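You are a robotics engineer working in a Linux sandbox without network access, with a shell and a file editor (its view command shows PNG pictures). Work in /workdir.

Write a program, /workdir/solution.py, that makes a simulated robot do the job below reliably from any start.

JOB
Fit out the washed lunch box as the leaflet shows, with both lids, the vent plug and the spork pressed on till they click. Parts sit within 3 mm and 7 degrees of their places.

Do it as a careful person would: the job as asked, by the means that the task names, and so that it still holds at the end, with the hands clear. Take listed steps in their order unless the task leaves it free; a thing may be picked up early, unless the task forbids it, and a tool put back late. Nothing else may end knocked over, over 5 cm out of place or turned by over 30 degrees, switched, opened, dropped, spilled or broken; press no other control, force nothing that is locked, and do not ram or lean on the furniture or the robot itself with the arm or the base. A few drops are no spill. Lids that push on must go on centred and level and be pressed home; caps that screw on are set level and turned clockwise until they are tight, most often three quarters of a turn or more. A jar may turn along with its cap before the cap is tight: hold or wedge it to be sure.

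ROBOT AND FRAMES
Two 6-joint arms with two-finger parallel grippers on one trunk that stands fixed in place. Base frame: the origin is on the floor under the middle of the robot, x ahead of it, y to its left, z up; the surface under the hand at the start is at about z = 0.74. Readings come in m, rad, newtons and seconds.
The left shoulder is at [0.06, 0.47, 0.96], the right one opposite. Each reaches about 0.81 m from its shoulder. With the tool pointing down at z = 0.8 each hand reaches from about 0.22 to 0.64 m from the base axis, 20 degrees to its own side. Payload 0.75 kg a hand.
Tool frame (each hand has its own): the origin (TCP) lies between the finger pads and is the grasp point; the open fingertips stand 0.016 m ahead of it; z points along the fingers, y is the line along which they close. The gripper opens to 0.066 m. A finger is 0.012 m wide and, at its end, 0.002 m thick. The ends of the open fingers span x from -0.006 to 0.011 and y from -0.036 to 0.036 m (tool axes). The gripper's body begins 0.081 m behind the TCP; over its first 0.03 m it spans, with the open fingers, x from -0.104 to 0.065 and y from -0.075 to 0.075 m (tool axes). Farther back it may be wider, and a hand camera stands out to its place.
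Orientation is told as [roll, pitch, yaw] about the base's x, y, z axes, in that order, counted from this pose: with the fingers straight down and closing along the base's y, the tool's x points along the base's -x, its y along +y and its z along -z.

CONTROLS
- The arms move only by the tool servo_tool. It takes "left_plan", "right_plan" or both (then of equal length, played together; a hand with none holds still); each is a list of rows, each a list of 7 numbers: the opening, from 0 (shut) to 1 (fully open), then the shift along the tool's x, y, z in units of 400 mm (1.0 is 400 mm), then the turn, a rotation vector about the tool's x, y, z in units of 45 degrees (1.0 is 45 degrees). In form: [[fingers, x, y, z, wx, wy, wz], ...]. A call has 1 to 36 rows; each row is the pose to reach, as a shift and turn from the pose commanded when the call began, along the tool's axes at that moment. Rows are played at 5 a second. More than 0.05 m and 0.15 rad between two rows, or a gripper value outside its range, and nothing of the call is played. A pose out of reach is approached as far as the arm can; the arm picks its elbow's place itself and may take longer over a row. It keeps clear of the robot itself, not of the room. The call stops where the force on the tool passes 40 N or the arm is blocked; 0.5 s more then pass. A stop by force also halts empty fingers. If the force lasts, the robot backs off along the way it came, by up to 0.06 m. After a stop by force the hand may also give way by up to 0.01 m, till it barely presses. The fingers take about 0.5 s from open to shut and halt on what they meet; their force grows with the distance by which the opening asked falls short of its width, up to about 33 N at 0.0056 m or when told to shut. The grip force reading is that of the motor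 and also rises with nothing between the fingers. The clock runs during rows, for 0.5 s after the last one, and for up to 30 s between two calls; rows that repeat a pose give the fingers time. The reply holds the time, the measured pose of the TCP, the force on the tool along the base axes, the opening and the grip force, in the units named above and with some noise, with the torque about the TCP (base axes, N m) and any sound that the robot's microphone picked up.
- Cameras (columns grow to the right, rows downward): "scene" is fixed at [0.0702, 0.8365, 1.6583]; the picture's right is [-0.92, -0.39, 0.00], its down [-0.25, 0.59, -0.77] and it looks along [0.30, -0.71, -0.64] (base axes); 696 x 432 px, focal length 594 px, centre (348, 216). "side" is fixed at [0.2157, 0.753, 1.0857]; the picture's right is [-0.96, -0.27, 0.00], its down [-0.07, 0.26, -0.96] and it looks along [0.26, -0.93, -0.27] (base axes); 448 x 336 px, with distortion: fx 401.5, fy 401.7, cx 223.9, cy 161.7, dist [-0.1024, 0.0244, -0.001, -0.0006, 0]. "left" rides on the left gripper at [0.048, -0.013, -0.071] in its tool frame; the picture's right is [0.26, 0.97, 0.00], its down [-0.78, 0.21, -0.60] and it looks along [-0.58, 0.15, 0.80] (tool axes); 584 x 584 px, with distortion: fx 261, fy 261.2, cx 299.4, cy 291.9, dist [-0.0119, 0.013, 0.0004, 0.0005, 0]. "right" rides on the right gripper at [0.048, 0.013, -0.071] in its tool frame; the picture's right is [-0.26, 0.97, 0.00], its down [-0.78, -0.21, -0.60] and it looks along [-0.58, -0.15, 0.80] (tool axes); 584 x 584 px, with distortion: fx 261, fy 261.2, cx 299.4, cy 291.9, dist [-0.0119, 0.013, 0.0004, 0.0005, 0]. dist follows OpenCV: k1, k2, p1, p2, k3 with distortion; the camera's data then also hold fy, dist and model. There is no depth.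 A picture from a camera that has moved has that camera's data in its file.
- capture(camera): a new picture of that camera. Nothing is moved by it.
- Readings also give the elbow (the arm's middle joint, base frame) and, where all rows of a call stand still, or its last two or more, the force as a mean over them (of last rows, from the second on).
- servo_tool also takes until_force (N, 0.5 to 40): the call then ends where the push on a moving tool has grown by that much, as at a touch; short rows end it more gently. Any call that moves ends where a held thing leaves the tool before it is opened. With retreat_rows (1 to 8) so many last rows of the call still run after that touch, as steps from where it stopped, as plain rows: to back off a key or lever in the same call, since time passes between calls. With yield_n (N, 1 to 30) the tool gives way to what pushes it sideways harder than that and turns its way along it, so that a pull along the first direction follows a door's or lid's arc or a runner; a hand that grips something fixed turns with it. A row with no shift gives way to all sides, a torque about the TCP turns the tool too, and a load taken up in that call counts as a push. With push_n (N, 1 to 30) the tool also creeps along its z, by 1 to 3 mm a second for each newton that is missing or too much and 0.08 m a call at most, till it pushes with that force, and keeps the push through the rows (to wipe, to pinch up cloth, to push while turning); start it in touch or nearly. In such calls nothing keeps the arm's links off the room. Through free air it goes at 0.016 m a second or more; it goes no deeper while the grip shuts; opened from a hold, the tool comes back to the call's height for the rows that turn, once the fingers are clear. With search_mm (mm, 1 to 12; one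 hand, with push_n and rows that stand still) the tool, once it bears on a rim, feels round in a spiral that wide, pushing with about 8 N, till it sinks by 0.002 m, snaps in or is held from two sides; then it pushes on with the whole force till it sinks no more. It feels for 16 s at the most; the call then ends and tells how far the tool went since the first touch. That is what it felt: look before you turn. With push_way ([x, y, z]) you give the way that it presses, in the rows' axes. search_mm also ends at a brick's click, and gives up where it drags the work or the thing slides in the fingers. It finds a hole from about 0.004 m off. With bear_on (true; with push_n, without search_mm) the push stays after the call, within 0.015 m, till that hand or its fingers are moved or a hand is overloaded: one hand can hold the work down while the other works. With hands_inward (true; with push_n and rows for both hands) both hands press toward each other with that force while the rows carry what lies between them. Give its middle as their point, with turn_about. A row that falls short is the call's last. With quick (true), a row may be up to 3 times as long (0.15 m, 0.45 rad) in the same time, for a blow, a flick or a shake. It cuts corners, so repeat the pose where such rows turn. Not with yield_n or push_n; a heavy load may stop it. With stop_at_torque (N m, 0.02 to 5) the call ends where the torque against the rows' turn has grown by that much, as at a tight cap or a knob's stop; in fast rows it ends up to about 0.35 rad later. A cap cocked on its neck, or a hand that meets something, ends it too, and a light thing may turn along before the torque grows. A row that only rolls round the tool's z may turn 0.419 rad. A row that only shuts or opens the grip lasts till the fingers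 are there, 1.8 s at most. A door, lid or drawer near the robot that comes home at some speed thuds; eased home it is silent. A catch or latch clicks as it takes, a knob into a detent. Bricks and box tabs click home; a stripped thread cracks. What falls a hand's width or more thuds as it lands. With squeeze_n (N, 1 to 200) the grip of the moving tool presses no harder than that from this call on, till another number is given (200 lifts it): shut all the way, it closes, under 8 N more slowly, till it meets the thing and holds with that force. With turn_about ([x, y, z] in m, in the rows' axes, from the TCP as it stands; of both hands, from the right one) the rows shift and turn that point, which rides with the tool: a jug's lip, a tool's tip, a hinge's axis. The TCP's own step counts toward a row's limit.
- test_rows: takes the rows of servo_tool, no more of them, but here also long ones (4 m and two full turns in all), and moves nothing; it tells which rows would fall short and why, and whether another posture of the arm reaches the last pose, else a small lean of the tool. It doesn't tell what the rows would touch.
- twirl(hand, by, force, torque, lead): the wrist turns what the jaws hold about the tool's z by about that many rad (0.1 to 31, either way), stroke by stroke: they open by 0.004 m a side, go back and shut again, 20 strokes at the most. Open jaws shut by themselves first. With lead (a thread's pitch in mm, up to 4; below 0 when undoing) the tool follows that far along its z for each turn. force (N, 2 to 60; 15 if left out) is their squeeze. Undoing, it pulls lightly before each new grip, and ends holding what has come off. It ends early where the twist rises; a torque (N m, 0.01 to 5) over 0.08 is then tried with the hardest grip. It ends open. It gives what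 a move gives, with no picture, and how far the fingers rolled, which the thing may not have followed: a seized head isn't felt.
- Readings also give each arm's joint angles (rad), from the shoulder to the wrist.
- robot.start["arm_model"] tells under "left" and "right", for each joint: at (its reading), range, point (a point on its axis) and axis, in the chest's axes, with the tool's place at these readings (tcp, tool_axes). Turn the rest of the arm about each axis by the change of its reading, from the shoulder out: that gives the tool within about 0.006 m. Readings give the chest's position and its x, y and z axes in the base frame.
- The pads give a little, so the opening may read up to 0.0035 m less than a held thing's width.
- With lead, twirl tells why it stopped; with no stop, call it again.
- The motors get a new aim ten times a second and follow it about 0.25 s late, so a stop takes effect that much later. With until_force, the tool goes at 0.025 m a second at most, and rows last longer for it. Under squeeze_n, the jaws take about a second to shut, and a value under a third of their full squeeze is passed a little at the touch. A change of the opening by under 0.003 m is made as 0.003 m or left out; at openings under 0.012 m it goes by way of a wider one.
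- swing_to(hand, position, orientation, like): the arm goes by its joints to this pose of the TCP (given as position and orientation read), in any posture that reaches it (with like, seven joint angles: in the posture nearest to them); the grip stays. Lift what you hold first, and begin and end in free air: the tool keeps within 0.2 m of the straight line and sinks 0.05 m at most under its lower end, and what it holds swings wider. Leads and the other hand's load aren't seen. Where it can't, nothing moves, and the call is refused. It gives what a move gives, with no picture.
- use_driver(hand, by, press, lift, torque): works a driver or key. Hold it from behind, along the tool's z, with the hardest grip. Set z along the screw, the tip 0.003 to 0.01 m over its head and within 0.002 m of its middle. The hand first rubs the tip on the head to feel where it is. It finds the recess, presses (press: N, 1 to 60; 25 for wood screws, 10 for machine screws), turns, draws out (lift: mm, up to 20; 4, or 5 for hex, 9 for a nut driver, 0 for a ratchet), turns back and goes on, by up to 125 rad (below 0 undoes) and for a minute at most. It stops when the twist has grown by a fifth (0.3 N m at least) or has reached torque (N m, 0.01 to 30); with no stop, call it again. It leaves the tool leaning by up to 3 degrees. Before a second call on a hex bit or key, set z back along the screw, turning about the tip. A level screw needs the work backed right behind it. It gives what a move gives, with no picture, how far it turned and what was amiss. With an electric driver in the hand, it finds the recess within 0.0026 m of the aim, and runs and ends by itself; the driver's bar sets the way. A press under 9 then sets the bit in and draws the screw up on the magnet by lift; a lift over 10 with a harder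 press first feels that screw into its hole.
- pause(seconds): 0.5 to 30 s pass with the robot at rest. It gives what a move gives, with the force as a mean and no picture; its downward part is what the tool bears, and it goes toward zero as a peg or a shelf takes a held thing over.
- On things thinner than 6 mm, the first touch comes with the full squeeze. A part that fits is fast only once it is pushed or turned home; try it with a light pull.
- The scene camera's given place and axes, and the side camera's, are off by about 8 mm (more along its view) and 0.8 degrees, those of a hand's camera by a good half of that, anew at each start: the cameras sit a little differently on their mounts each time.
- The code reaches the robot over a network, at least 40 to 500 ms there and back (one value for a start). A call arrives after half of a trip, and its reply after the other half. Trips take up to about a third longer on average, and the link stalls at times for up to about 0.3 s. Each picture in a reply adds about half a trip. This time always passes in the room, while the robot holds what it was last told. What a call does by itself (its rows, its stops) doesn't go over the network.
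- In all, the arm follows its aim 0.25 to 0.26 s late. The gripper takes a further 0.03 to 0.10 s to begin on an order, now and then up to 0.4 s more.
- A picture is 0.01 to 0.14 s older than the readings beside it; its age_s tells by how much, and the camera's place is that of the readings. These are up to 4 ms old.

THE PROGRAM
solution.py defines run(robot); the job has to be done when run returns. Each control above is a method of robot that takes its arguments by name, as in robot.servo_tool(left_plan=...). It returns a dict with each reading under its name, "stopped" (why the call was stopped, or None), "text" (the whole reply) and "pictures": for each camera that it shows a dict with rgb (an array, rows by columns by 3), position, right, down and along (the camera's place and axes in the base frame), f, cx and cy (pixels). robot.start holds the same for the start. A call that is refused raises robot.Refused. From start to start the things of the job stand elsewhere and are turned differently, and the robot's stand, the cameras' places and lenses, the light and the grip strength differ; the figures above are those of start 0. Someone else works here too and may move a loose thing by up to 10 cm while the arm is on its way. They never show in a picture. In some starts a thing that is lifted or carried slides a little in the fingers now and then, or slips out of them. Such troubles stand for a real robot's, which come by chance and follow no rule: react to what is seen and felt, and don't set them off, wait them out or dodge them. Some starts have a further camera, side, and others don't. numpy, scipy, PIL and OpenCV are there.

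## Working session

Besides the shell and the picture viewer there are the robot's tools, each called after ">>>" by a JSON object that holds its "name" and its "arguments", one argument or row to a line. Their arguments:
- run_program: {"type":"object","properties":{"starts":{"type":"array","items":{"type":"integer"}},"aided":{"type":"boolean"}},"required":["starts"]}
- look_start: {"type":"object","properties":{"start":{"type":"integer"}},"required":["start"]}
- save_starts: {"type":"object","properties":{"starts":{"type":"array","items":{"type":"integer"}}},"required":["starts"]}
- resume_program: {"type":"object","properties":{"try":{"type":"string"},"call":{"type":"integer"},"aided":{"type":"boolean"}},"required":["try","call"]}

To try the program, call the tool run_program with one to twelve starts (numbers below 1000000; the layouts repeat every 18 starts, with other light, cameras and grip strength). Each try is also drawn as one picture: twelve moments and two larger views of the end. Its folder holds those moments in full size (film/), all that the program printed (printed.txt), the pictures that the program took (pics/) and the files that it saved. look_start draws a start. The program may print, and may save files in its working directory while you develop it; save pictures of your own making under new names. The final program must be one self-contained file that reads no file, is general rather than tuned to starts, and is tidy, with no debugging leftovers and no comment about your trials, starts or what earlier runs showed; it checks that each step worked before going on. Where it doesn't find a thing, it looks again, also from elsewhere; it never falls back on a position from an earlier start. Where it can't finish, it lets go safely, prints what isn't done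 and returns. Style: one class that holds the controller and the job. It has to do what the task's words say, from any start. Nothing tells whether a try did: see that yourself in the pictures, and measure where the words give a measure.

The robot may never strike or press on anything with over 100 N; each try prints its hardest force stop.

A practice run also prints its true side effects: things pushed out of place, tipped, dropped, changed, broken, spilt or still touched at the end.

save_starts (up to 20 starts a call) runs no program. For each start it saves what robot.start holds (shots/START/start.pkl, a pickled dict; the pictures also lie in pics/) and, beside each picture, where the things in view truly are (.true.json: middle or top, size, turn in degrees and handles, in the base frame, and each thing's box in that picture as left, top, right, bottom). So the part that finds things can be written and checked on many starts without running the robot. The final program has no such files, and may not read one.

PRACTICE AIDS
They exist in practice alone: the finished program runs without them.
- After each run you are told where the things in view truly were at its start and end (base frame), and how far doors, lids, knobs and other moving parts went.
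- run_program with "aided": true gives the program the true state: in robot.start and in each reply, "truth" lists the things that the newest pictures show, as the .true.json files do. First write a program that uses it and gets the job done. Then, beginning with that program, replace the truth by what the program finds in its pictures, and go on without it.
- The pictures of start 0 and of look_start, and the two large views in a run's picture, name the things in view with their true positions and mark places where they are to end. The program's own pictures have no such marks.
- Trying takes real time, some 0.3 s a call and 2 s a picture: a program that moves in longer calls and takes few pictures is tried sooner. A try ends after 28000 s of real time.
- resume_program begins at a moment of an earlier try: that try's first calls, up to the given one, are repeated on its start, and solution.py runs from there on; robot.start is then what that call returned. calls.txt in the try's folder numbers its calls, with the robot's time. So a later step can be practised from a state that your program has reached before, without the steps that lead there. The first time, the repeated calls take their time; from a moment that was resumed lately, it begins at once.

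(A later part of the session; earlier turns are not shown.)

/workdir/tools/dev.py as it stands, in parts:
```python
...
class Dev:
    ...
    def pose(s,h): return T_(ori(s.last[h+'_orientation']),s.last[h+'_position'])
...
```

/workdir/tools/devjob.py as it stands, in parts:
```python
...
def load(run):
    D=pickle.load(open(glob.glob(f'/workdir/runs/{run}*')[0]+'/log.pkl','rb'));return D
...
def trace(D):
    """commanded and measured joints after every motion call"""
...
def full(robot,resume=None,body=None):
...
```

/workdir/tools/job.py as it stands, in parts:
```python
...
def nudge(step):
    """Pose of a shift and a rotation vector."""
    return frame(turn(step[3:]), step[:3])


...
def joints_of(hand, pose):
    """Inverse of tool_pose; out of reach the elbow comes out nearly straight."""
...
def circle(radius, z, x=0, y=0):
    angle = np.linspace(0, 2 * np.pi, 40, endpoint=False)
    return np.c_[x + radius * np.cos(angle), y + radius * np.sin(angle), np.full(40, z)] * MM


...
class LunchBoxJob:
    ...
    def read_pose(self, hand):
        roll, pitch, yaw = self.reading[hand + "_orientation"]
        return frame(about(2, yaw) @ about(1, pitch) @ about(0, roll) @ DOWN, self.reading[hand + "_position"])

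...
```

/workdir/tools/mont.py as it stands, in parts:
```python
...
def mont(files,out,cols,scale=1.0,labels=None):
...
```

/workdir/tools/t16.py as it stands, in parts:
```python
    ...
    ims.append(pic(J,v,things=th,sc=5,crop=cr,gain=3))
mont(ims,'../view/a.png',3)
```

```bash
cd /workdir; cat runs/020_start1/full.txt | cut -c1-140 | sed -n 1,200p
```

```text
  box [0. 0. 0.] yaw 0.0;  pot [ 2.9 -0.3  0.4] yaw 0.0;  pot lid [ 1.8  3.  -0.1] yaw 0.0;  long divider [-0.6 -0.4 -0.8] yaw 0.2;  short d
MARK survey 49
[52] track rack 221 0.99 [-0.7  2.3 -0.7 -0.   0.  -0.1] [0.1 0.  0.1 0.2 0.2 0. ]
[54] track long divider 155 0.89 [ 0.7  1.8  0.3  0.2 -0.3 -0.3] [0.1 0.1 0.2 0.1 0.2 0.1]
[54] flip [(155, 0.89), (145, 0.87)]
[56] track short divider 108 0.8 [-0.8  1.4 -0.1 -0.1 -0.1 -0.2] [0.1 0.1 0.3 0.1 0.2 0.1]
[60] track short divider 104 0.74 [-0.3  0.3  0.3  0.1 -0.   0.1] [0.1 0.1 0.2 0.1 0.2 0.1]
[61]     down [ 0.9 -0.2 -4.2 -0.2 -0.3  0. ] [-1.5, 1.0, 0.8]
[62]     down [ 0.5  0.4 -0.4 -0.1 -0.1  0.1] [1.7, -0.6, 0.9]
[62]   lowered 2 [ 0.5  0.4 -0.4 -0.1 -0.1  0.1]
[63]     down [ 0.   0.9 -5.5 -0.1 -0.   0.2] [1.2, -0.7, 0.3]
[64]     down [ 0.6 -0.5 -1.  -0.3 -0.2  0. ] [-0.1, -0.1, 1.0]
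[64]   lowered 2 [ 0.6 -0.5 -1.  -0.3 -0.2  0. ]
[66] tow 29.7 30.0 21.0
[67] STOPPED stopped in row 3 (left hand): the held thing left the tool; the commanded pose is now the measured one
[68]   towed [ -5.    3.4 -13.8   1.    0.9   0.2] [5.8, -3.8, -1.9]
[69]   towed [ -5.6   4.2 -11.7   0.9   1.3   0.3] [5.6, -4.4, -1.7]
[70]   towed [ -4.6   3.7 -12.5   0.9   1.    0.3] [4.9, -5.0, -0.7]
[71]   towed [-3.   2.8 -5.6  0.5  0.5  0.1] [4.9, -4.8, -0.8]
[72]     down [-0.6 -0.1 -8.9 -0.2  0.   0. ] [1.5, -0.7, -1.5]
[73]     down [-0.8  0.1 -8.5 -0.1  0.1  0. ] [1.5, -2.2, 0.8]
[74]     down [-0.9  0.3 -7.3  0.   0.2  0.1] [1.2, -1.3, 0.1]
[75]     down [-0.8  0.5 -6.2  0.1  0.3  0. ] [1.1, -0.7, 0.6]
[76]     down [-1.   0.9 -4.7  0.3  0.4  0.1] [0.3, -0.3, 0.1]
[77]     down [-0.2  0.6 -1.2  0.2  0.3  0.1] [-0.4, 0.8, 0.8]
[77]   lowered 6 [-0.2  0.6 -1.2  0.2  0.3  0.1]
[83] track ice pack 176 0.98 [-0.  -1.4  1.7  0.4  0.  -0.2] [0.1 0.1 0.2 0.3 0.3 0.1]
[88] track ice pack 197 0.97 [-0.  -0.6 -0.6  0.1 -0.  -0.6] [0.1 0.1 0.1 0.2 0.3 0.1]
[90]     down [ -2.    1.1 -16.5   0.5   0.5  -0. ] [1.4, -2.7, 0.4]
[91]     down [-1.3 -0.2 -7.2  0.1  0.3  0.3] [-1.0, 2.0, 0.2]
[92]     down [-2.2  1.4 -6.   0.5  0.6  0.3] [-0.4, 1.9, 0.6]
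[93]     down [ 0.7 -1.2  0.5 -0.5 -0.1 -0.2] [-3.4, 5.7, 0.6]
[93]   lowered 4 [ 0.7 -1.2  0.5 -0.5 -0.1 -0.2]
[94]     down [-0.   0.9 -8.8  0.1  0.2 -0.2] [-1.8, 2.1, 1.2]
[95]     down [-0.   1.7 -7.4  0.2  0.3 -0.2] [0.3, -0.2, 1.0]
[96]     down [-0.   1.3 -3.9  0.2  0.3  0.2] [0.2, -1.8, 1.2]
[97]     down [ 1.3 -1.8  2.5 -0.5  0.   0.2] [-3.1, 5.7, 0.5]
[98]   lowered 5 [0.1 1.  0.2 0.2 0.2 0.2]
[100] closed 41.0 [-0.5 -0.  -3. ] -0.5 33.3
[102] grip ice pack 210 0.91 [ 0.3  0.4 -0.4  0.1  0.1 -0.1]
[104] grip ice pack 200 0.86 [ 0.   0.   0.1  0.  -0.1 -0.1]
[106]     down [  -3.8    3.9 -108.7    1.4    1.4   -0. ] [0.4, -0.7, 1.0]
[107]     down [  -1.1    0.5 -120.5    0.6    0.8    0. ] [-0.2, -0.1, 0.7]
[108]     down [  -0.    -0.5 -117.7    0.3    0.4    0. ] [-1.4, 1.3, 0.7]
[109]     down [  -1.1    0.5 -115.2    0.4    0.6    0. ] [-0.1, -1.0, 0.4]
[110]     down [  -0.7    0.1 -112.3    0.4    0.6    0.1] [0.1, -0.4, -0.2]
[111]     down [  -0.8    0.2 -109.1    0.4    0.4    0.1] [0.9, 0.5, 0.5]
[112]     down [  -0.4   -0.3 -105.9    0.4    0.6    0.1] [0.4, -0.7, 1.0]
[113]     down [  -0.8    0.3 -102.5    0.5    0.5    0.1] [0.7, -0.8, 0.5]
[114]     down [ -0.2  -0.1 -99.9   0.5   0.5   0.1] [0.7, -0.6, 0.2]
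[115]     down [ -0.4   0.2 -96.9   0.5   0.5   0.1] [0.1, 0.0, 1.1]
[116]     down [  0.    0.8 -93.9   0.8   0.5  -0.2] [-0.3, -0.1, 0.8]
[117]     down [ -0.4   1.  -90.8   0.7   0.6  -0.2] [1.0, -0.3, 0.4]
[118]     down [ -0.    0.5 -87.6   0.7   0.6  -0.1] [-0.7, -0.5, 1.3]
[119]     down [ -0.3   0.8 -85.    0.7   0.6  -0.1] [0.6, -0.7, 0.0]
[120]     down [ -0.7   1.4 -82.2   0.8   0.6  -0.1] [1.1, -0.7, 0.5]
[121]     down [ -0.    0.8 -79.2   0.7   0.6  -0.1] [0.4, -0.4, 1.8]
[122]     down [ -0.5   0.8 -76.2   0.7   0.6  -0.1] [0.6, -0.7, -0.3]
[123]     down [ -0.2   0.5 -72.9   0.7   0.6  -0.1] [1.1, -0.2, 1.8]
[124]     down [ -0.8   0.4 -69.7   0.7   0.6  -0. ] [0.8, 0.1, 0.1]
[125]     down [ -1.   -0.2 -66.2   0.7   0.6   0.1] [1.2, 0.0, 1.0]
[126]     down [ -1.3   0.2 -64.    0.7   0.6   0.1] [1.2, -1.0, 0.6]
[127]     down [ -1.2   0.  -61.1   0.8   0.6  -0. ] [0.6, 0.1, 0.5]
[128]     down [ -1.4   0.5 -58.    0.7   0.6   0.1] [0.5, -1.0, 0.5]
[129]     down [ -0.6  -0.  -55.    0.7   0.6   0.1] [0.2, -0.5, 0.3]
[130]     down [ -0.3   0.1 -51.2   0.6   0.5   0. ] [-0.1, 1.3, 0.6]
[131]     down [ -0.9   0.7 -49.2   0.7   0.6   0.1] [1.1, -0.7, 1.2]
[132]     down [  0.    0.2 -45.9   0.7   0.6   0.1] [0.0, 0.1, -0.1]
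[133]     down [  0.7  -0.5 -41.9   0.5   0.4   0.1] [-0.4, 0.5, 0.4]
[134]     down [  0.6  -0.6 -39.1   0.5   0.4   0.1] [-1.4, -0.2, 0.6]
[135]     down [ -0.6   0.2 -35.6   0.5   0.7  -0.5] [-0.6, 0.1, 1.8]
[136]     down [ -0.    0.8 -32.5   0.7   0.5   0.1] [0.1, -0.4, 1.6]
[137]     down [ -0.9   1.2 -30.6   0.8   0.6   0.1] [0.7, -0.7, -0.1]
[138]     down [ -0.6   0.5 -28.2   0.8   0.7   0.2] [0.8, -0.8, 0.3]
[139]     down [ -0.4   0.7 -24.9   0.7   0.7   0.2] [0.5, -0.1, 0.5]
[140]     down [  0.   -0.2 -20.7   0.5   0.6  -0.3] [-0.4, -0.5, 1.3]
[141]     down [  0.   -0.2 -17.7   0.4   0.5  -0.3] [-0.4, 0.7, 0.1]
[142]     down [  0.6  -0.6 -14.    0.3   0.4  -0.3] [0.1, 1.4, -0.8]
[143]     down [ -0.9   1.1 -12.4   0.7   0.8   0.2] [0.0, -0.4, 0.7]
[144]     down [-1.   0.7 -9.6  0.6  0.8  0.2] [0.2, -0.2, 0.5]
[145]     down [-1.   0.4 -8.1  0.7  0.8  0.2] [0.5, -0.2, 6.3]
[149] track ice pack 183 0.96 [ 0.8  1.5 -0.6  0.2 -0.   0.5] [0.1 0.1 0.2 0.2 0.3 0.1]
[152] track box 313 0.9 [-0.2  0.2  0.3 -0.2  0.2 -0. ] [0.1 0.1 0.1 0.1 0.1 0.1]
[152] flip [(305, 0.9), (241, 0.8)]
[156] track box 115 0.98 [ 0.1 -0.2 -0.2  0.1 -0.1  0. ] [0.2 0.3 0.6 0.3 0.3 0.1]
[156] flip [(116, 0.98), (122, 0.51)]
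[157]     down [ 1.5  1.   1.2  0.6 -1.   0. ] [-0.3, -0.9, -0.1]
[157]   lowered 1 [ 1.5  1.   1.2  0.6 -1.   0. ]
[158]     down [ 1.3  1.3 -2.2  0.6 -0.9  0. ] [0.4, 0.5, 1.4]
[160]   lowered 3 [ 0.5  0.2 -0.9  0.3 -0.9  0.1]
[162] closed 2.4 [ 0.3  0.  -1. ] -0.03 32.7
[164] grip box 55 0.95 [ 0.7 -0.3 -0.5 -0.2  0.3  0.1]
[167] grip box 54 0.95 [ 0.   0.2  0.1  0.1 -0.1 -0.1]
[168]     down [  2.2   0.5 -48.3   0.8  -0.5  -0.3] [1.6, 1.1, -0.4]
[169]     down [  2.    2.  -27.1   1.   -0.7  -0.2] [0.6, 1.1, -0.1]
[170]     down [ 1.5  1.7 -7.8  1.  -0.8 -0.2] [0.9, 1.1, -1.1]
[171]     down [ 1.7  2.6  1.3  1.3 -0.9 -0.1] [0.2, 1.8, 0.2]
[172]   lowered 5 [-0.8 -0.8  0.8  0.8 -0.6  0.1]
[173]     down [-1.2 -0.7 -9.5  0.7 -0.6 -0. ] [0.6, 0.0, 7.6]
[174]     down [-1.3 -0.7 -9.5  0.7 -0.6 -0. ] [0.0, -1.5, 11.3]
[175]     down [-1.3 -0.7 -9.5  0.7 -0.6 -0. ] [-1.2, -1.0, 14.5]
[179] track box 80 0.98 [ 1.5 -1.  -0.4 -0.  -0.1 -0. ] [0.2 0.3 0.7 0.3 0.3 0.1]
MARK arrange 180
[182] track pot 159 0.85 [ 1.4  0.8  2.5 -0.1  0.  -0.2] [0.2 0.2 0.2 0.3 0.3 1.8]
[182] ===== pot right 1.52 15.0
[186] track pot 166 0.87 [-0.1  0.1  0.   0.  -0.  -0.4] [0.2 0.2 0.1 0.3 0.3 1.7]
[187]     down [-0.1 -2.3 -5.3 -0.4  0.2 -0.3] [-0.1, 0.0, 1.3]
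[188]     down [ 0.4  0.6  0.7  0.3 -0.3 -0.1] [-1.9, -1.6, 0.8]
[188]   lowered 2 [ 0.4  0.6  0.7  0.3 -0.3 -0.1]
[189]     down [-0.1  0.  -2.8  0.2 -0.2  0.2] [-0.2, 0.8, 0.4]
[190]     down [ 1.4  1.7  4.   0.6 -0.5  0.1] [-1.9, -1.9, 1.1]
[194]   lowered 6 [-0.6 -0.2  4.6  0.1 -0.1  0.1]
[196] closed 36.7 [-2.3 -0.   4.4] -0.07 32.7
[198] grip pot 154 0.79 [-0.6  0.   0.3 -0.6  1.  -0.2]
[200] grip pot 160 0.81 [-0.1 -0.1 -0.   0.  -0.1  0. ]
[200] track box 176 0.99 [ 0.6 -0.6  2.1  0.1 -0.3 -0. ] [0.2 0.2 0.2 0.2 0.2 0. ]
[201]     down [  0.8  -1.3 -13.7   0.2  -0.4  -0.1] [0.2, 0.6, 0.6]
[202]     down [ 2.   0.3 -0.8  0.6 -0.6 -0.4] [0.2, 0.1, 0.0]
[204]   lowered 4 [ 1.2  0.9 -0.6  0.7 -0.5  0.1]
[205]     down [ -0.4  -2.1 -35.    0.4  -0.1  -0.2] [1.3, 1.1, 0.9]
[206]     down [  0.5  -0.  -15.1   0.9  -0.5  -0.1] [0.5, 1.4, 0.7]
[207]     down [ 1.   3.  -0.1  1.6 -1.   0.2] [-0.6, 0.0, 1.1]
[211]     down [-0.2  1.   5.5  1.4 -0.8  0.3] [-1.9, -4.2, 0.9]
[213]   lowered 9 [-0.8 -0.7  4.6  0.9 -0.6  0.1]
[214] grip pot 168 0.85 [ 0.1  0.1 -0.  -0.1  0.3 -0.1]
[214] track box 151 0.99 [-0.5  0.2  0.3  0.1  0.1  0.1] [0.2 0.1 0.2 0.2 0.2 0.1]
[214] line up 16.0 [-1.4 -1.   4.8  0.8 -0.2  0.2]
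[215]   lowered 1 [-0.2 -0.1  4.9  1.4 -0.3  0.2]
[216]     down [  0.7   0.9 -12.8   1.7  -0.5  -0.1] [-1.1, -1.8, 1.1]
[217]     down [ 0.6  0.  -9.8  1.5 -0.4 -0.2] [-1.9, -1.9, 4.9]
[218]     down [  0.   -0.6 -10.    1.3  -0.3  -0.2] [-3.7, -7.6, 8.0]
[219]     down [-0.3 -1.7 -9.7  1.2 -0.3 -0.2] [-1.9, -6.3, 10.7]
[220] grip pot 173 0.89 [ 0.1  0.  -0.1 -0.   0.2 -0. ]
[220] sunk 2.35 [-1.2 -1.3  1.8  0.9 -0.6  0.2]
[223] snaps 0
[224] track box 198 0.88 [-0.   0.2 -0.2 -0.2 -0.  -0.1] [0.1 0.1 0.2 0.1 0.1 0.1]
[224] measure pot 139 0.8 [ 0.2  0.2  1.4 -0.   0.  -0. ] [0.1 0.1 0.2 0.2 0.2 1.4]
TRUE pot [ 49.5 -28.1   4. ] -82 tilt 0 [0.744, 0.784]
MARK pot 225
[228] track pot lid 89 0.98 [-0.2 -0.8 -1.2 -0.   0.  -1.4] [0.1 0.1 0.2 0.3 0.3 1.9]
[228] ===== pot lid left 0.84 0.0
[232] track pot lid 73 0.92 [-0.2 -0.4 -0.5  0.  -0.1 -1.1] [0.1 0.1 0.2 0.3 0.3 1.7]
[234]     down [ -4.3   1.9 -19.5   0.6   1.1   0.1] [0.6, -0.3, 1.1]
[235]     down [ -1.3   0.9 -22.1   0.3   0.3   0.2] [0.8, 0.4, 0.8]
[236]     down [ 0.1  0.5 -6.8  0.1 -0.1  0.1] [-0.5, 0.0, 1.0]
[237]     down [-0.6  0.7 -4.2  0.2  0.1  0.1] [0.7, -0.8, 0.6]
[238]     down [-0.9  1.  -1.7  0.3  0.3  0.1] [0.9, -0.7, 0.4]
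[240]     down [-2.   1.6 -3.1  0.4  0.6 -0.4] [-1.1, 0.4, -0.4]
[242]     down [-2.6  1.5 -5.7  0.3  0.7  0.1] [1.7, -0.6, 0.0]
[244]     down [-3.4  1.3 -7.1  0.3  0.8  0.2] [-0.6, 0.4, -0.9]
Setback: the fingers do not get down beside the pot lid
[249] track box 239 0.92 [ 0.3  1.7 -1.7 -0.3  0.5 -0.6] [0.1 0.1 0.1 0.2 0.2 0.1]
[249] flip [(241, 0.93), (208, 0.75)]
[251] track pot lid 84 0.98 [ 0.1  0.4  0.4 -0.   0.1 -1.2] [0.1 0.1 0.2 0.3 0.3 1.7]
[251] ===== pot lid left 0.88 0.0
[255] track pot lid 75 0.95 [-0.2 -0.3 -0.1 -0.1 -0.2  2.2] [0.1 0.1 0.2 0.3 0.3 1.6]
[257]     down [ -3.6   3.1 -19.5   0.7   0.9  -0. ] [1.2, -1.1, 0.9]
[258]     down [  0.1   0.4 -22.1   0.2  -0.2   0. ] [0.8, -0.6, 1.8]
[259]     down [-0.3 -0.5 -6.7  0.2 -0.2  0.2] [0.9, -0.2, 0.3]
[260]     down [ 0.  -0.8 -4.   0.2 -0.2 -0.2] [0.7, 1.2, 1.1]
[261]     down [ 0.3 -1.  -0.6  0.1 -0.3 -0.3] [-0.4, 1.2, -0.4]
[263]     down [-3.2  0.9 -3.2  0.2  0.6 -0.1] [2.4, -1.8, -0.8]
[265]     down [-1.   0.8 -4.2  0.2 -0.  -0.1] [-1.3, 0.5, -0.6]
[266]     down [-2.6  1.6 -4.   0.3  0.5 -0.2] [0.2, 0.8, -0.1]
[268]     down [-2.2  0.5 -5.6  0.1  0.2  0.2] [-0.7, 0.3, -0.2]
Setback: the fingers do not get down beside the pot lid
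[273] track box 230 0.87 [-0.4  0.1 -0.2  0.1 -0.  -0. ] [0.1 0.1 0.1 0.2 0.2 0.1]
[273] flip [(238, 0.9), (213, 0.75)]
[275] track pot lid 82 0.98 [ 0.2  0.2 -0.   0.1  0.2 -0.2] [0.1 0.1 0.2 0.3 0.3 1.8]
[275] ===== pot lid left 0.93 0.0
[279] track pot lid 78 0.94 [-0.3 -0.3 -0.2  0.1 -0.1 -1.3] [0.1 0.1 0.2 0.3 0.3 1.7]
[281]     down [ -3.7   1.6 -18.2   0.6   0.9   0.2] [1.4, -0.1, 2.1]
[282]     down [  0.8  -0.1 -20.1   0.   -0.4   0.2] [-0.1, -0.7, 0.7]
[283]     down [-0.8  0.6 -6.7  0.2  0.1 -0.2] [1.0, 0.2, 1.1]
[284]     down [-0.1  0.3 -3.4  0.3  0.2 -0.1] [1.1, -1.1, 0.6]
[285]     down [-0.8  0.3 -0.3  0.3  0.3 -0.1] [-1.1, 0.4, 1.0]
[285]   lowered 4 [-0.8  0.3 -0.3  0.3  0.3 -0.1]
[287] closed 44.3 [-1.4 -0.  -1.1] -0.68 33.1
[289] grip pot lid 104 0.98 [-0.2  0.6 -0.1  0.2 -0.8 -0.2]
[291] grip pot lid 101 0.97 [-0.   0.   0.1  0.  -0.  -0.1]
[291] track box 222 0.99 [ 0.5  0.6  0.2  0.2 -0.1 -0.1] [0.1 0.1 0.2 0.2 0.2 0.1]
[292]     down [ -1.7   1.3 -54.7   1.    1.5  -0.4] [0.6, -1.3, 1.9]
[293]     down [ -1.7   0.7 -60.    1.    1.5  -0.3] [0.4, 0.2, 0.5]
[294]     down [ -1.4   0.7 -45.4   1.    1.5  -0.3] [1.5, -0.4, 0.4]
[295]     down [ -0.7   0.1 -29.5   0.9   1.5  -0.2] [0.1, -1.2, 1.6]
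[296]     down [ -1.3   1.2 -14.9   1.2   1.5   0.2] [0.5, -0.4, 0.5]
[297]     down [-0.6  0.8 -6.5  1.2  1.5  0.4] [0.2, -0.7, 0.6]
[298]     down [-1.1  1.6 -3.6  1.3  1.6  0.1] [1.2, -0.7, 0.9]
[301]     down [-0.5  1.4 -7.5  1.5  1.5 -0.2] [1.0, -1.0, 0.4]
[302]     down [-1.5  2.7 -7.6  1.8  1.8 -0.2] [0.5, -0.4, 1.0]
[304]     down [ -2.4   2.4 -10.    1.9   2.    0.3] [1.1, -2.6, -0.9]
[305] grip pot lid 100 0.95 [-0.   0.  -0.1  0.   0.  -0.1]
[305] track box 80 0.98 [ 0.4 -0.5 -0.8 -0.3  0.2 -0.2] [0.1 0.2 0.2 0.2 0.2 0.2]
[305] line up 16.0 [ -1.9   2.9 -10.9   1.6   1.7   0.2]
[307]     down [ -2.2   3.  -12.2   1.8   1.8  -0.1] [1.3, -1.2, 0.0]
[309]     down [ -2.3   3.4 -13.4   1.9   2.   -0.1] [1.0, -1.6, 0.9]
[310] grip pot lid 97 0.92 [ 0. -0. -0.  0. -0. -0.]
[310] track box 81 0.95 [-0.4  0.1  0.2  0.2 -0.2  0.1] [0.1 0.2 0.2 0.2 0.3 0.2]
[310] line up 16.0 [ -2.4   3.  -13.2   2.2   2.2   0. ]
[312]     down [-1.2  0.3 -6.5  0.3  0.5 -0.1] [-0.3, -0.1, 1.6]
```

```bash
cd /workdir/tools; cat > m1.py <<'E'
from devjob import *
D=load(sys.argv[1]);a,b=int(sys.argv[2]),int(sys.argv[3]);T=trace(D);last={}
np.set_printoptions(precision=1,suppress=True,linewidth=220,formatter={'float':lambda x:'%6.1f'%x})
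for t in T:
    p=last.get(t.h);last[t.h]=t
    if p is None or not a<=t.i+1<=b: continue
    lever=norm(t.pose[:2,3]-SHOULDER[t.h][:2])
    print(t.i+1,t.h[0],'%2d'%t.rows,'dcmd',(t.cmd-p.cmd)*1e3,'dq',(t.q-p.q)*1e3,'e',(t.q-t.cmd)*1e3,'lev %.2f'%lever,'z %.1f'%(t.pose[2,3]*1e3),'t %.1f'%t.rec['time'])
E
python3 m1.py 020_start1 229 247; python3 m1.py 020_start1 290 313;  python3 m1.py 020_start1 183 223
```

```text
229 l  6 dcmd [   2.5 -190.7   77.7   -0.2   82.2 -144.0] dq [   4.0 -156.6   69.8    2.3   90.1 -135.5] e [   0.8   15.6   -3.7   -3.6    4.0   10.8] lev 0.52 z 912.7 t 384.4
230 l  2 dcmd [   0.0    0.0    0.0    0.0    0.0   -0.0] dq [   0.4   -0.8    1.0   -0.0    1.5   -6.7] e [   1.2   14.8   -2.6   -3.6    5.5    4.2] lev 0.52 z 912.8 t 385.5
231 l  5 dcmd [  -2.1  188.6  114.0   -0.0 -271.0    0.0] dq [  -1.4  159.2  113.3   -0.8 -274.3   -0.1] e [   1.9  -14.6   -3.4   -4.4    2.1    4.0] lev 0.52 z 798.9 t 387.2
233 l  2 dcmd [  -1.8  -25.0   -1.2    0.5   25.1   22.1] dq [  -0.7    0.3    0.8    1.4   21.9   18.8] e [   3.0   10.7   -1.4   -3.4   -1.0    0.7] lev 0.52 z 798.4 t 388.8
234 l  3 dcmd [  -0.3   31.1    5.0   -0.1  -31.2   -0.7] dq [  -0.4    3.8    7.2   -0.4  -31.1    0.9] e [   2.8  -16.5    0.8   -3.7   -0.9    2.4] lev 0.52 z 794.6 t 390.1
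235 l  3 dcmd [   0.1   27.0    4.3    0.2  -13.1   -2.5] dq [  -0.6   28.1    3.8   -0.1  -16.8    0.0] e [   2.1  -15.4    0.3   -4.0   -4.6    4.9] lev 0.52 z 779.1 t 391.4
236 l  4 dcmd [   0.4   28.4    1.5    0.1  -32.4   -1.2] dq [  -0.2   30.0   -0.6   -0.5  -21.4   -1.2] e [   1.5  -13.9   -1.8   -4.5    6.4    4.9] lev 0.52 z 763.8 t 392.9
237 l  2 dcmd [   0.5    5.9   -0.0    0.3   -5.5   -0.4] dq [   0.2    4.7    0.8    0.3   -9.4    0.4] e [   1.2  -15.0   -1.0   -4.5    2.4    5.7] lev 0.52 z 761.2 t 394.0
238 l  2 dcmd [   0.4    5.9   -0.1    0.2   -3.5   -0.7] dq [  -0.1    4.2    1.4   -1.0   -8.7    0.8] e [   0.8  -16.7    0.5   -5.7   -2.8    7.3] lev 0.52 z 758.7 t 395.2
239 l  2 dcmd [   0.6  -36.8   -7.5    0.3    3.5   -0.8] dq [  -0.3   -2.2    1.6    3.3    3.9   -2.2] e [  -0.1   17.9    9.6   -2.8   -2.4    5.9] lev 0.52 z 759.4 t 396.3
240 l  3 dcmd [   0.2   15.5   -0.1   -0.1   -7.2   -0.8] dq [  -0.1   -0.9   -0.7   -2.3   -7.9   -7.6] e [  -0.4    1.5    9.0   -5.0   -3.1   -0.9] lev 0.52 z 760.1 t 397.6
241 l  2 dcmd [   0.5  -18.6    1.0    1.4    8.8    4.2] dq [   0.4   -3.6   -1.8    0.8    9.6    3.7] e [  -0.5   16.5    6.2   -5.7   -2.3   -1.4] lev 0.52 z 762.4 t 398.7
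242 l  3 dcmd [   0.2   16.1   -0.1    0.6   -4.4    1.6] dq [  -0.4   -0.3   -0.4    0.5   -4.0    4.5] e [  -1.0   -0.0    5.9   -5.8   -1.9    1.5] lev 0.52 z 762.7 t 400.0
243 l  2 dcmd [   0.6  -20.1   -2.1    0.3   11.4   -1.4] dq [   0.3   -2.2    1.2    1.0   13.3    1.3] e [  -1.3   17.9    9.2   -5.1   -0.1    4.2] lev 0.52 z 763.5 t 401.1
244 l  3 dcmd [   0.1   17.6   -0.0   -0.3   -7.4   -1.6] dq [  -0.2    0.2   -2.6    1.6  -11.5   -0.7] e [  -1.7    0.5    6.6   -3.2   -4.2    5.1] lev 0.52 z 764.1 t 402.4
245 l  2 dcmd [   0.0   -0.0    0.0    0.0    0.0    0.0] dq [   0.0   -0.2   -0.0    0.0    0.2   -0.0] e [  -1.7    0.3    6.6   -3.2   -4.0    5.1] lev 0.52 z 764.2 t 403.5
246 l  6 dcmd [   0.0 -106.3  -14.5   -0.1   82.7    0.2] dq [   1.6  -87.3  -12.4   -4.6   88.2    3.8] e [  -0.1   19.3    8.8   -7.7    1.5    8.7] lev 0.52 z 812.5 t 405.4
247 r  2 dcmd [  -0.0   -0.0    0.0   -0.0   -0.0   -0.0] dq [  -3.1   -5.5    6.2   -0.8    0.7    8.0] e [   1.1   18.1   10.2   -1.7   -7.5    5.2] lev 0.29 z 1018.8 t 406.5
290 l 12 dcmd [-522.4 -180.5   12.4    6.2  187.6 -816.9] dq [-526.9 -183.3   -0.0   21.4  192.8 -819.6] e [  -3.9   14.8   -0.8    6.8    2.7    2.5] lev 0.50 z 891.4 t 468.3
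292 l  4 dcmd [   2.3   26.4   21.8   -0.1  -21.7   -4.7] dq [   3.4   -0.3   20.9    0.1  -20.9  -10.0] e [  -2.8  -12.0   -1.7    7.0    3.5   -2.8] lev 0.50 z 885.6 t 470.3
293 l  3 dcmd [  -0.6   18.5   20.6   -0.3  -32.8    3.0] dq [   0.3   15.3   21.7    1.1  -36.7    1.0] e [  -1.9  -15.2   -0.7    8.4   -0.4   -4.7] lev 0.50 z 871.9 t 471.6
294 l  3 dcmd [  -0.9   20.2   18.0   -0.6  -36.2    1.8] dq [  -0.2   19.1   18.4   -0.4  -37.6   -1.0] e [  -1.2  -16.3   -0.2    8.6   -1.8   -7.5] lev 0.50 z 857.3 t 472.9
295 l  3 dcmd [  -0.7   21.8   15.3   -0.4  -37.2    2.1] dq [  -0.7   21.7   18.8    0.8  -38.9    0.0] e [  -1.2  -16.4    3.4    9.8   -3.5   -9.6] lev 0.50 z 841.4 t 474.2
296 l  4 dcmd [  -0.4   23.6   12.4   -0.3  -40.0    1.5] dq [   0.4   23.9   10.4   -1.8  -38.5    9.2] e [  -0.4  -16.1    1.4    8.2   -2.0   -1.8] lev 0.50 z 826.8 t 475.8
297 l  2 dcmd [   0.0   14.7    6.1   -0.8  -19.8   -2.4] dq [  -0.5   11.7    9.9   -0.4  -21.5    2.3] e [  -0.9  -19.2    5.2    8.6   -3.7    2.9] lev 0.50 z 818.4 t 476.9
298 l  3 dcmd [   0.4    5.1    1.9   -0.8   -9.9   -3.2] dq [  -0.0    5.3    1.3   -0.3  -10.2   -4.6] e [  -1.3  -19.0    4.5    9.2   -4.1    1.5] lev 0.50 z 815.5 t 478.2
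299 l  2 dcmd [   0.4  -38.6   -3.5   -0.5    5.9   -1.0] dq [  -0.5   -6.9    0.2   -1.3    1.3   -5.9] e [  -2.2   12.7    8.2    8.4   -8.6   -3.3] lev 0.50 z 818.9 t 479.3
300 l  2 dcmd [   0.8    0.0    0.0    0.5    9.8    2.9] dq [   1.0   -0.5   -0.1   -1.6   11.9    1.4] e [  -2.0   12.2    8.1    6.2   -6.6   -4.8] lev 0.50 z 819.1 t 480.4
301 l  3 dcmd [   0.4   11.2    1.9    0.3  -14.9    2.3] dq [  -0.1   -1.3    1.4    0.1   -6.5    0.1] e [  -2.4   -0.3    7.6    5.9    1.7   -7.1] lev 0.50 z 819.4 t 481.8
302 l  2 dcmd [   0.4    5.1    1.9    0.4   -3.5    2.2] dq [  -0.2    0.4   -1.0    1.0   -6.5   -0.5] e [  -3.1   -5.0    4.7    6.6   -1.2   -9.7] lev 0.50 z 819.5 t 482.9
303 l  2 dcmd [   0.5  -24.6   -3.3    0.4   11.8    2.8] dq [   1.3   -5.2    0.6   -0.1    8.6   10.1] e [  -2.3   14.4    8.6    6.1   -4.5   -2.4] lev 0.50 z 821.9 t 484.0
304 l  3 dcmd [  -0.0   15.0    6.2   -0.9  -10.4   -2.8] dq [  -0.3   -0.3    0.7    1.8   -8.1   -0.9] e [  -2.5   -0.9    3.1    8.8   -2.2   -0.5] lev 0.50 z 821.9 t 485.4
306 l  2 dcmd [   0.5  -20.5   -4.9   -0.5   14.3   -1.9] dq [   0.2   -2.8    0.7    0.0   16.2   -5.3] e [  -2.9   16.8    8.7    9.3   -0.3   -4.0] lev 0.50 z 823.0 t 486.9
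307 l  3 dcmd [   0.1   21.0    7.7    0.0  -16.1    1.4] dq [  -0.2   -0.4    0.6    0.7  -17.2   -0.0] e [  -3.2   -4.7    1.6   10.0   -1.3   -5.4] lev 0.50 z 823.2 t 488.2
308 l  2 dcmd [   0.2  -24.3   -6.4   -0.0   16.1    1.7] dq [   0.4   -3.7    0.7   -0.3   17.2   -0.0] e [  -3.0   16.0    8.7    9.7   -0.3   -7.2] lev 0.50 z 824.7 t 489.4
309 l  3 dcmd [  -0.1   23.0    8.9   -0.1  -19.6    1.3] dq [  -0.8    0.1    1.5    0.9  -20.1   -0.6] e [  -3.8   -6.9    1.3   10.7   -0.8   -9.1] lev 0.50 z 824.4 t 490.7
311 l  2 dcmd [   1.5   13.1  -57.0   -1.0   73.6    1.0] dq [   3.7    4.4  -39.3   -4.6   66.5    3.8] e [  -1.6  -15.7   19.0    7.1   -7.9   -6.3] lev 0.50 z 832.5 t 492.3
312 l  4 dcmd [  -1.5   24.3   24.9   -0.8  -35.3    0.3] dq [  -0.7   26.6    6.0   -0.5  -21.2    0.3] e [  -0.7  -13.4    0.2    7.4    6.2   -6.3] lev 0.50 z 817.6 t 493.8
313 l  2 dcmd [  -0.7    5.0    1.9   -0.5   -4.3    0.3] dq [  -0.5    4.8    1.6    0.3   -9.2   -0.4] e [  -0.6  -13.6   -0.1    8.2    1.4   -6.9] lev 0.50 z 814.8 t 494.9
183 r  7 dcmd [  45.1   26.6 -252.1  -89.4  467.1 -315.4] dq [  44.3   25.6 -229.3  -85.4  451.6 -308.9] e [  -1.5   10.3   15.9    4.7   -7.7    3.8] lev 0.45 z 897.1 t 316.7
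184 r  2 dcmd [   0.0   -0.0    0.0    0.0    0.0   -0.0] dq [   0.4    0.1   -1.1   -0.7   -0.3   -0.7] e [  -1.0   10.4   14.8    4.0   -7.9    3.1] lev 0.45 z 897.3 t 318.1
185 r  4 dcmd [  -1.0  122.1  106.0   -2.4 -221.2   23.0] dq [   0.8  118.1   96.1   -2.9 -220.0   14.9] e [   0.7    6.4    4.9    3.5   -6.7   -4.9] lev 0.46 z 809.6 t 319.6
187 r  3 dcmd [  -1.7    7.1    1.7   -0.1  -13.0    5.6] dq [  -0.2    7.8    0.8    1.7  -10.6    6.3] e [   2.2    7.0    4.0    5.3   -4.3   -4.3] lev 0.46 z 805.3 t 321.3
188 r  3 dcmd [  -2.0    6.8    1.2   -1.0   -6.5    2.4] dq [  -3.1   13.7   -0.7   -0.4    1.8    0.5] e [   1.1   14.0    2.1    5.9    4.0   -6.2] lev 0.45 z 799.3 t 322.6
189 r  3 dcmd [   0.0   28.9    3.1   -0.4  -25.6    3.0] dq [  -0.1   27.2    1.3   -0.6  -30.3    7.4] e [   1.0   12.3    0.2    5.6   -0.7   -1.8] lev 0.45 z 784.9 t 323.9
190 r  3 dcmd [   0.2   11.2    0.4   -0.4   -7.4   -1.0] dq [   0.2   12.4    3.7   -0.2   -7.6    0.3] e [   0.9   13.4    3.6    5.8   -0.9   -0.5] lev 0.45 z 778.1 t 325.3
191 r  2 dcmd [   0.2   -4.5   -4.4   -0.3   -7.4   -1.2] dq [   0.2    1.3   -2.2   -0.2    0.9   -0.7] e [   0.9   19.2    5.8    5.9    7.4   -0.0] lev 0.45 z 778.0 t 326.4
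192 r  2 dcmd [   0.1   -0.0    0.0   -0.2   -5.7   -0.7] dq [  -0.5    0.3   -1.1    0.4  -14.9   -0.8] e [   0.3   19.5    4.7    6.6   -1.8   -0.2] lev 0.46 z 777.2 t 327.5
193 r  2 dcmd [   0.0    0.0    0.0   -0.1    4.7   -0.3] dq [  -0.1   -0.0    0.5   -0.0   -0.4   -0.1] e [   0.2   19.5    5.2    6.6   -7.0    0.0] lev 0.46 z 777.1 t 328.7
194 r  2 dcmd [   0.1   -0.0    0.0   -0.0    4.4   -0.2] dq [   0.1    0.1   -0.2   -1.4    4.9    1.8] e [   0.2   19.5    5.0    5.3   -6.5    2.0] lev 0.45 z 777.4 t 329.8
195 r  2 dcmd [   0.2    1.5   -3.0    5.3   -8.5    2.0] dq [   0.3   -0.7    1.3   -0.5   -5.0    0.1] e [   0.3   17.3    9.3   -0.5   -3.0    0.1] lev 0.46 z 777.2 t 330.9
196 r  2 dcmd [   0.0    0.0    0.0    0.0    0.0    0.0] dq [  -0.7    2.7   -9.8    5.1    9.0   -4.1] e [  -0.5   20.0   -0.5    4.6    6.1   -4.0] lev 0.46 z 778.4 t 332.8
197 r  5 dcmd [   0.0  -64.7  -19.9    1.4   66.2   -9.3] dq [  -0.2  -41.1   -9.4   -0.5   57.0   -5.6] e [  -0.7   43.6   10.0    2.7   -3.2   -0.3] lev 0.46 z 802.4 t 334.5
199 r 33 dcmd [ 244.2  116.0 -434.5  -44.9 -114.3 -2227.3] dq [ 241.1   86.8 -432.7  -46.2 -107.7 -2220.0] e [  -3.7   14.3   11.7    1.5    3.5    7.1] lev 0.59 z 871.8 t 342.2
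201 r  4 dcmd [   0.0   20.3   32.5   -2.5  -43.3    8.9] dq [  -0.1   19.6   15.8    3.6  -41.5   -3.9] e [  -3.8   13.7   -5.0    7.6    5.3   -5.8] lev 0.59 z 856.2 t 344.1
202 r  3 dcmd [  -1.1   14.2   11.6   -1.8  -17.1    2.5] dq [   0.4    9.8   24.2   -1.0  -27.7   -0.9] e [  -2.4    9.3    7.6    8.4   -5.3   -9.1] lev 0.59 z 843.4 t 345.4
203 r  2 dcmd [  -1.6  -13.3   -0.4   -0.9   -3.5    2.8] dq [  -0.4    0.3    0.5   -2.6    3.0    7.6] e [  -1.2   22.9    8.5    6.7    1.2   -4.4] lev 0.59 z 843.0 t 346.6
204 r  2 dcmd [  -0.7    0.0    0.0   -0.9   -6.1   -0.9] dq [   0.2    1.3   -3.0   -1.1   -0.0    0.4] e [  -0.3   24.2    5.5    6.4    7.3   -3.1] lev 0.59 z 843.2 t 347.7
205 r  4 dcmd [  -0.5   34.5   18.2   -2.7  -38.3    4.3] dq [   0.7   25.6    5.8   -5.0  -39.5    1.5] e [   0.9   15.2   -6.9    4.1    6.0   -5.9] lev 0.60 z 827.4 t 349.2
206 r  4 dcmd [  -0.7   27.7   13.6   -2.2  -26.9    6.7] dq [  -1.1   28.1   12.0    0.4  -27.8    4.8] e [   0.6   15.6   -8.6    6.7    5.1   -7.7] lev 0.59 z 807.7 t 350.8
207 r  3 dcmd [  -0.4   21.7    5.7   -1.5  -19.3    3.7] dq [  -1.9   24.1    2.2    0.7  -10.5    4.7] e [  -1.0   18.1  -12.1    8.9   13.9   -6.7] lev 0.59 z 793.0 t 352.1
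208 r  2 dcmd [   0.8   -4.4  -20.1   -0.4  -11.7   -1.1] dq [  -0.4   -1.5    1.2    0.1  -21.4   -0.8] e [  -2.2   21.0    9.2    9.3    4.2   -6.4] lev 0.60 z 794.1 t 353.2
209 r  2 dcmd [   0.4   -0.0    0.0    0.1    4.3   -0.1] dq [   0.4    1.1   -5.2   -3.0    3.5    1.4] e [  -2.2   22.2    4.0    6.3    3.4   -4.8] lev 0.60 z 795.0 t 354.3
210 r  2 dcmd [   0.9    0.0    0.0    0.5    7.3   -0.4] dq [  -0.0   -0.1   -1.6    2.5    7.3    0.8] e [  -3.1   22.1    2.4    8.3    3.4   -3.6] lev 0.60 z 795.3 t 355.4
211 r  3 dcmd [   0.5   18.2    1.0   -0.4   -1.4   -0.9] dq [   0.3   14.0   -0.8   -2.1   -2.7    2.3] e [  -3.2   17.9    0.6    6.7    2.2   -0.4] lev 0.59 z 787.3 t 356.7
212 r  2 dcmd [   0.6   -4.7   -7.4   -0.1   -2.1   -1.6] dq [  -0.2   -1.8    1.2    0.6   -8.2   -2.6] e [  -4.1   20.8    9.2    7.4   -4.0   -1.5] lev 0.60 z 788.2 t 357.9
213 r  2 dcmd [   0.5   -0.0    0.0    0.1    2.6   -0.4] dq [   0.2   -0.1    0.5   -0.0   -0.4    0.2] e [  -4.4   20.7    9.7    7.2   -6.9   -0.9] lev 0.60 z 788.1 t 359.0
215 r  2 dcmd [   0.7   -1.9    1.7    0.4    4.2   -1.9] dq [   2.3    2.6   -5.9   -2.7   12.2    1.3] e [  -2.9   25.3    2.1    4.1    1.1    2.3] lev 0.59 z 788.1 t 360.6
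216 r  3 dcmd [   0.1   22.9    1.1   -0.3   -6.2   -0.9] dq [   0.2    9.1    3.2    0.7   -6.8   -5.1] e [  -2.7   11.5    4.2    5.0    0.5   -2.0] lev 0.59 z 781.9 t 361.9
217 r  2 dcmd [  -0.3    9.2    0.8   -0.1  -10.1    2.1] dq [   0.1    6.3   -1.5    0.4   -7.6    0.3] e [  -2.3    8.5    1.9    5.6    3.0   -3.8] lev 0.59 z 778.8 t 363.1
218 r  2 dcmd [  -0.6    6.4    0.6   -0.2   -6.3    2.1] dq [   0.1   -0.6    0.9   -1.6   -4.2    0.8] e [  -1.6    1.6    2.2    4.3    5.1   -5.1] lev 0.59 z 779.0 t 364.2
219 r  2 dcmd [  -0.4    5.0    0.6   -0.0   -4.3    2.3] dq [  -0.1    3.6   -6.0    1.4    0.5   -0.9] e [  -1.3    0.2   -4.5    5.6    9.9   -8.3] lev 0.60 z 778.7 t 365.3
221 r  2 dcmd [  -1.3  -22.5  -12.5    5.6    7.9   -8.3] dq [  -0.6    0.6   -4.2    3.0    4.3   -0.2] e [  -0.6   23.2    3.8    3.0    6.3   -0.2] lev 0.60 z 779.5 t 366.8
222 r  2 dcmd [   0.0    0.0   -0.0   -0.0    0.0    0.0] dq [   0.4    0.3   -0.6    2.4   -8.5    1.1] e [  -0.3   23.5    3.3    5.5   -2.2    0.9] lev 0.60 z 779.7 t 368.1
223 r  6 dcmd [   0.0  -79.3  -36.6   11.7   92.6  -13.6] dq [  -0.9  -59.7  -25.5    7.4   84.7  -12.3] e [  -1.1   43.2   14.3    1.1  -10.1    2.1] lev 0.60 z 820.9 t 370.0
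```

```bash
cd /workdir/tools; cat > m2.py <<'E'
from devjob import *
import matplotlib;matplotlib.use('Agg');import matplotlib.pyplot as plt
E
python3 -c "import matplotlib" 2>&1; cat > m2.py <<'E'
from devjob import *
runs=['020_start0','020_start1','020_start3','020_start8','019_start15']
S={}
for r in runs:
    D=load(r);T=trace(D);J=LunchBoxJob(SimpleNamespace(start=D['start']));last={};aim={h:J.read_pose(h) for h in HANDS}
    for t in T:
        p=last.get(t.h);last[t.h]=t
        if p is None or t.rec['stopped']: continue
        rows=np.array(D['calls'][t.i][1][t.h+'_plan'])
        if len(rows)<2: continue
        cm=np.array([p.cmd]+[joints_of(t.h,p.aim@nudge(x[1:]*ROW_UNITS)) for x in rows])
        d=cm[-1]-cm[max(0,len(cm)-4)]
        f=np.array(t.rec[t.h+'_wrist_force'])
        S.setdefault((r,t.h),[]).append(np.r_[t.q,t.q-t.cmd,d,t.q-p.q,norm(t.pose[:2,3]-SHOULDER[t.h][:2]),f[2],t.rec[t.h+'_width'],t.i])
pickle.dump(S,open('m2.pkl','wb'))
E
python3 m2.py; cat > m3.py <<'E'
from devjob import *
S=pickle.load(open('m2.pkl','rb'))
ims=[]
for j,rng in ((1,60),(2,30)):
  for k,a in S.items():
    a=np.array(a);im=np.full((300,300,3),255,np.uint8)
    cv2.line(im,(0,150),(300,150),(200,200,200))
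    for r in a:
        d,dq=r[12+j],r[18+j]
        if abs(dq)<.008 or abs(d)<.008 or d*dq<0 or abs(r[25])>3.5: continue
        cv2.circle(im,(int((r[24]-.1)/.65*300),int(150-r[6+j]*1e3/rng*150)),2,(255,0,0) if d>0 else (0,0,255),-1)
    cv2.putText(im,f'{k[0][4:]} {k[1]} j{j}',(3,12),0,.45,(0,0,0));ims.append(im)
mont(ims,'../view/a.png',5)
E
python3 m3.py
```

```text
Traceback (most recent call last):
  File "<string>", line 1, in <module>
    import matplotlib
ModuleNotFoundError: No module named 'matplotlib'
```

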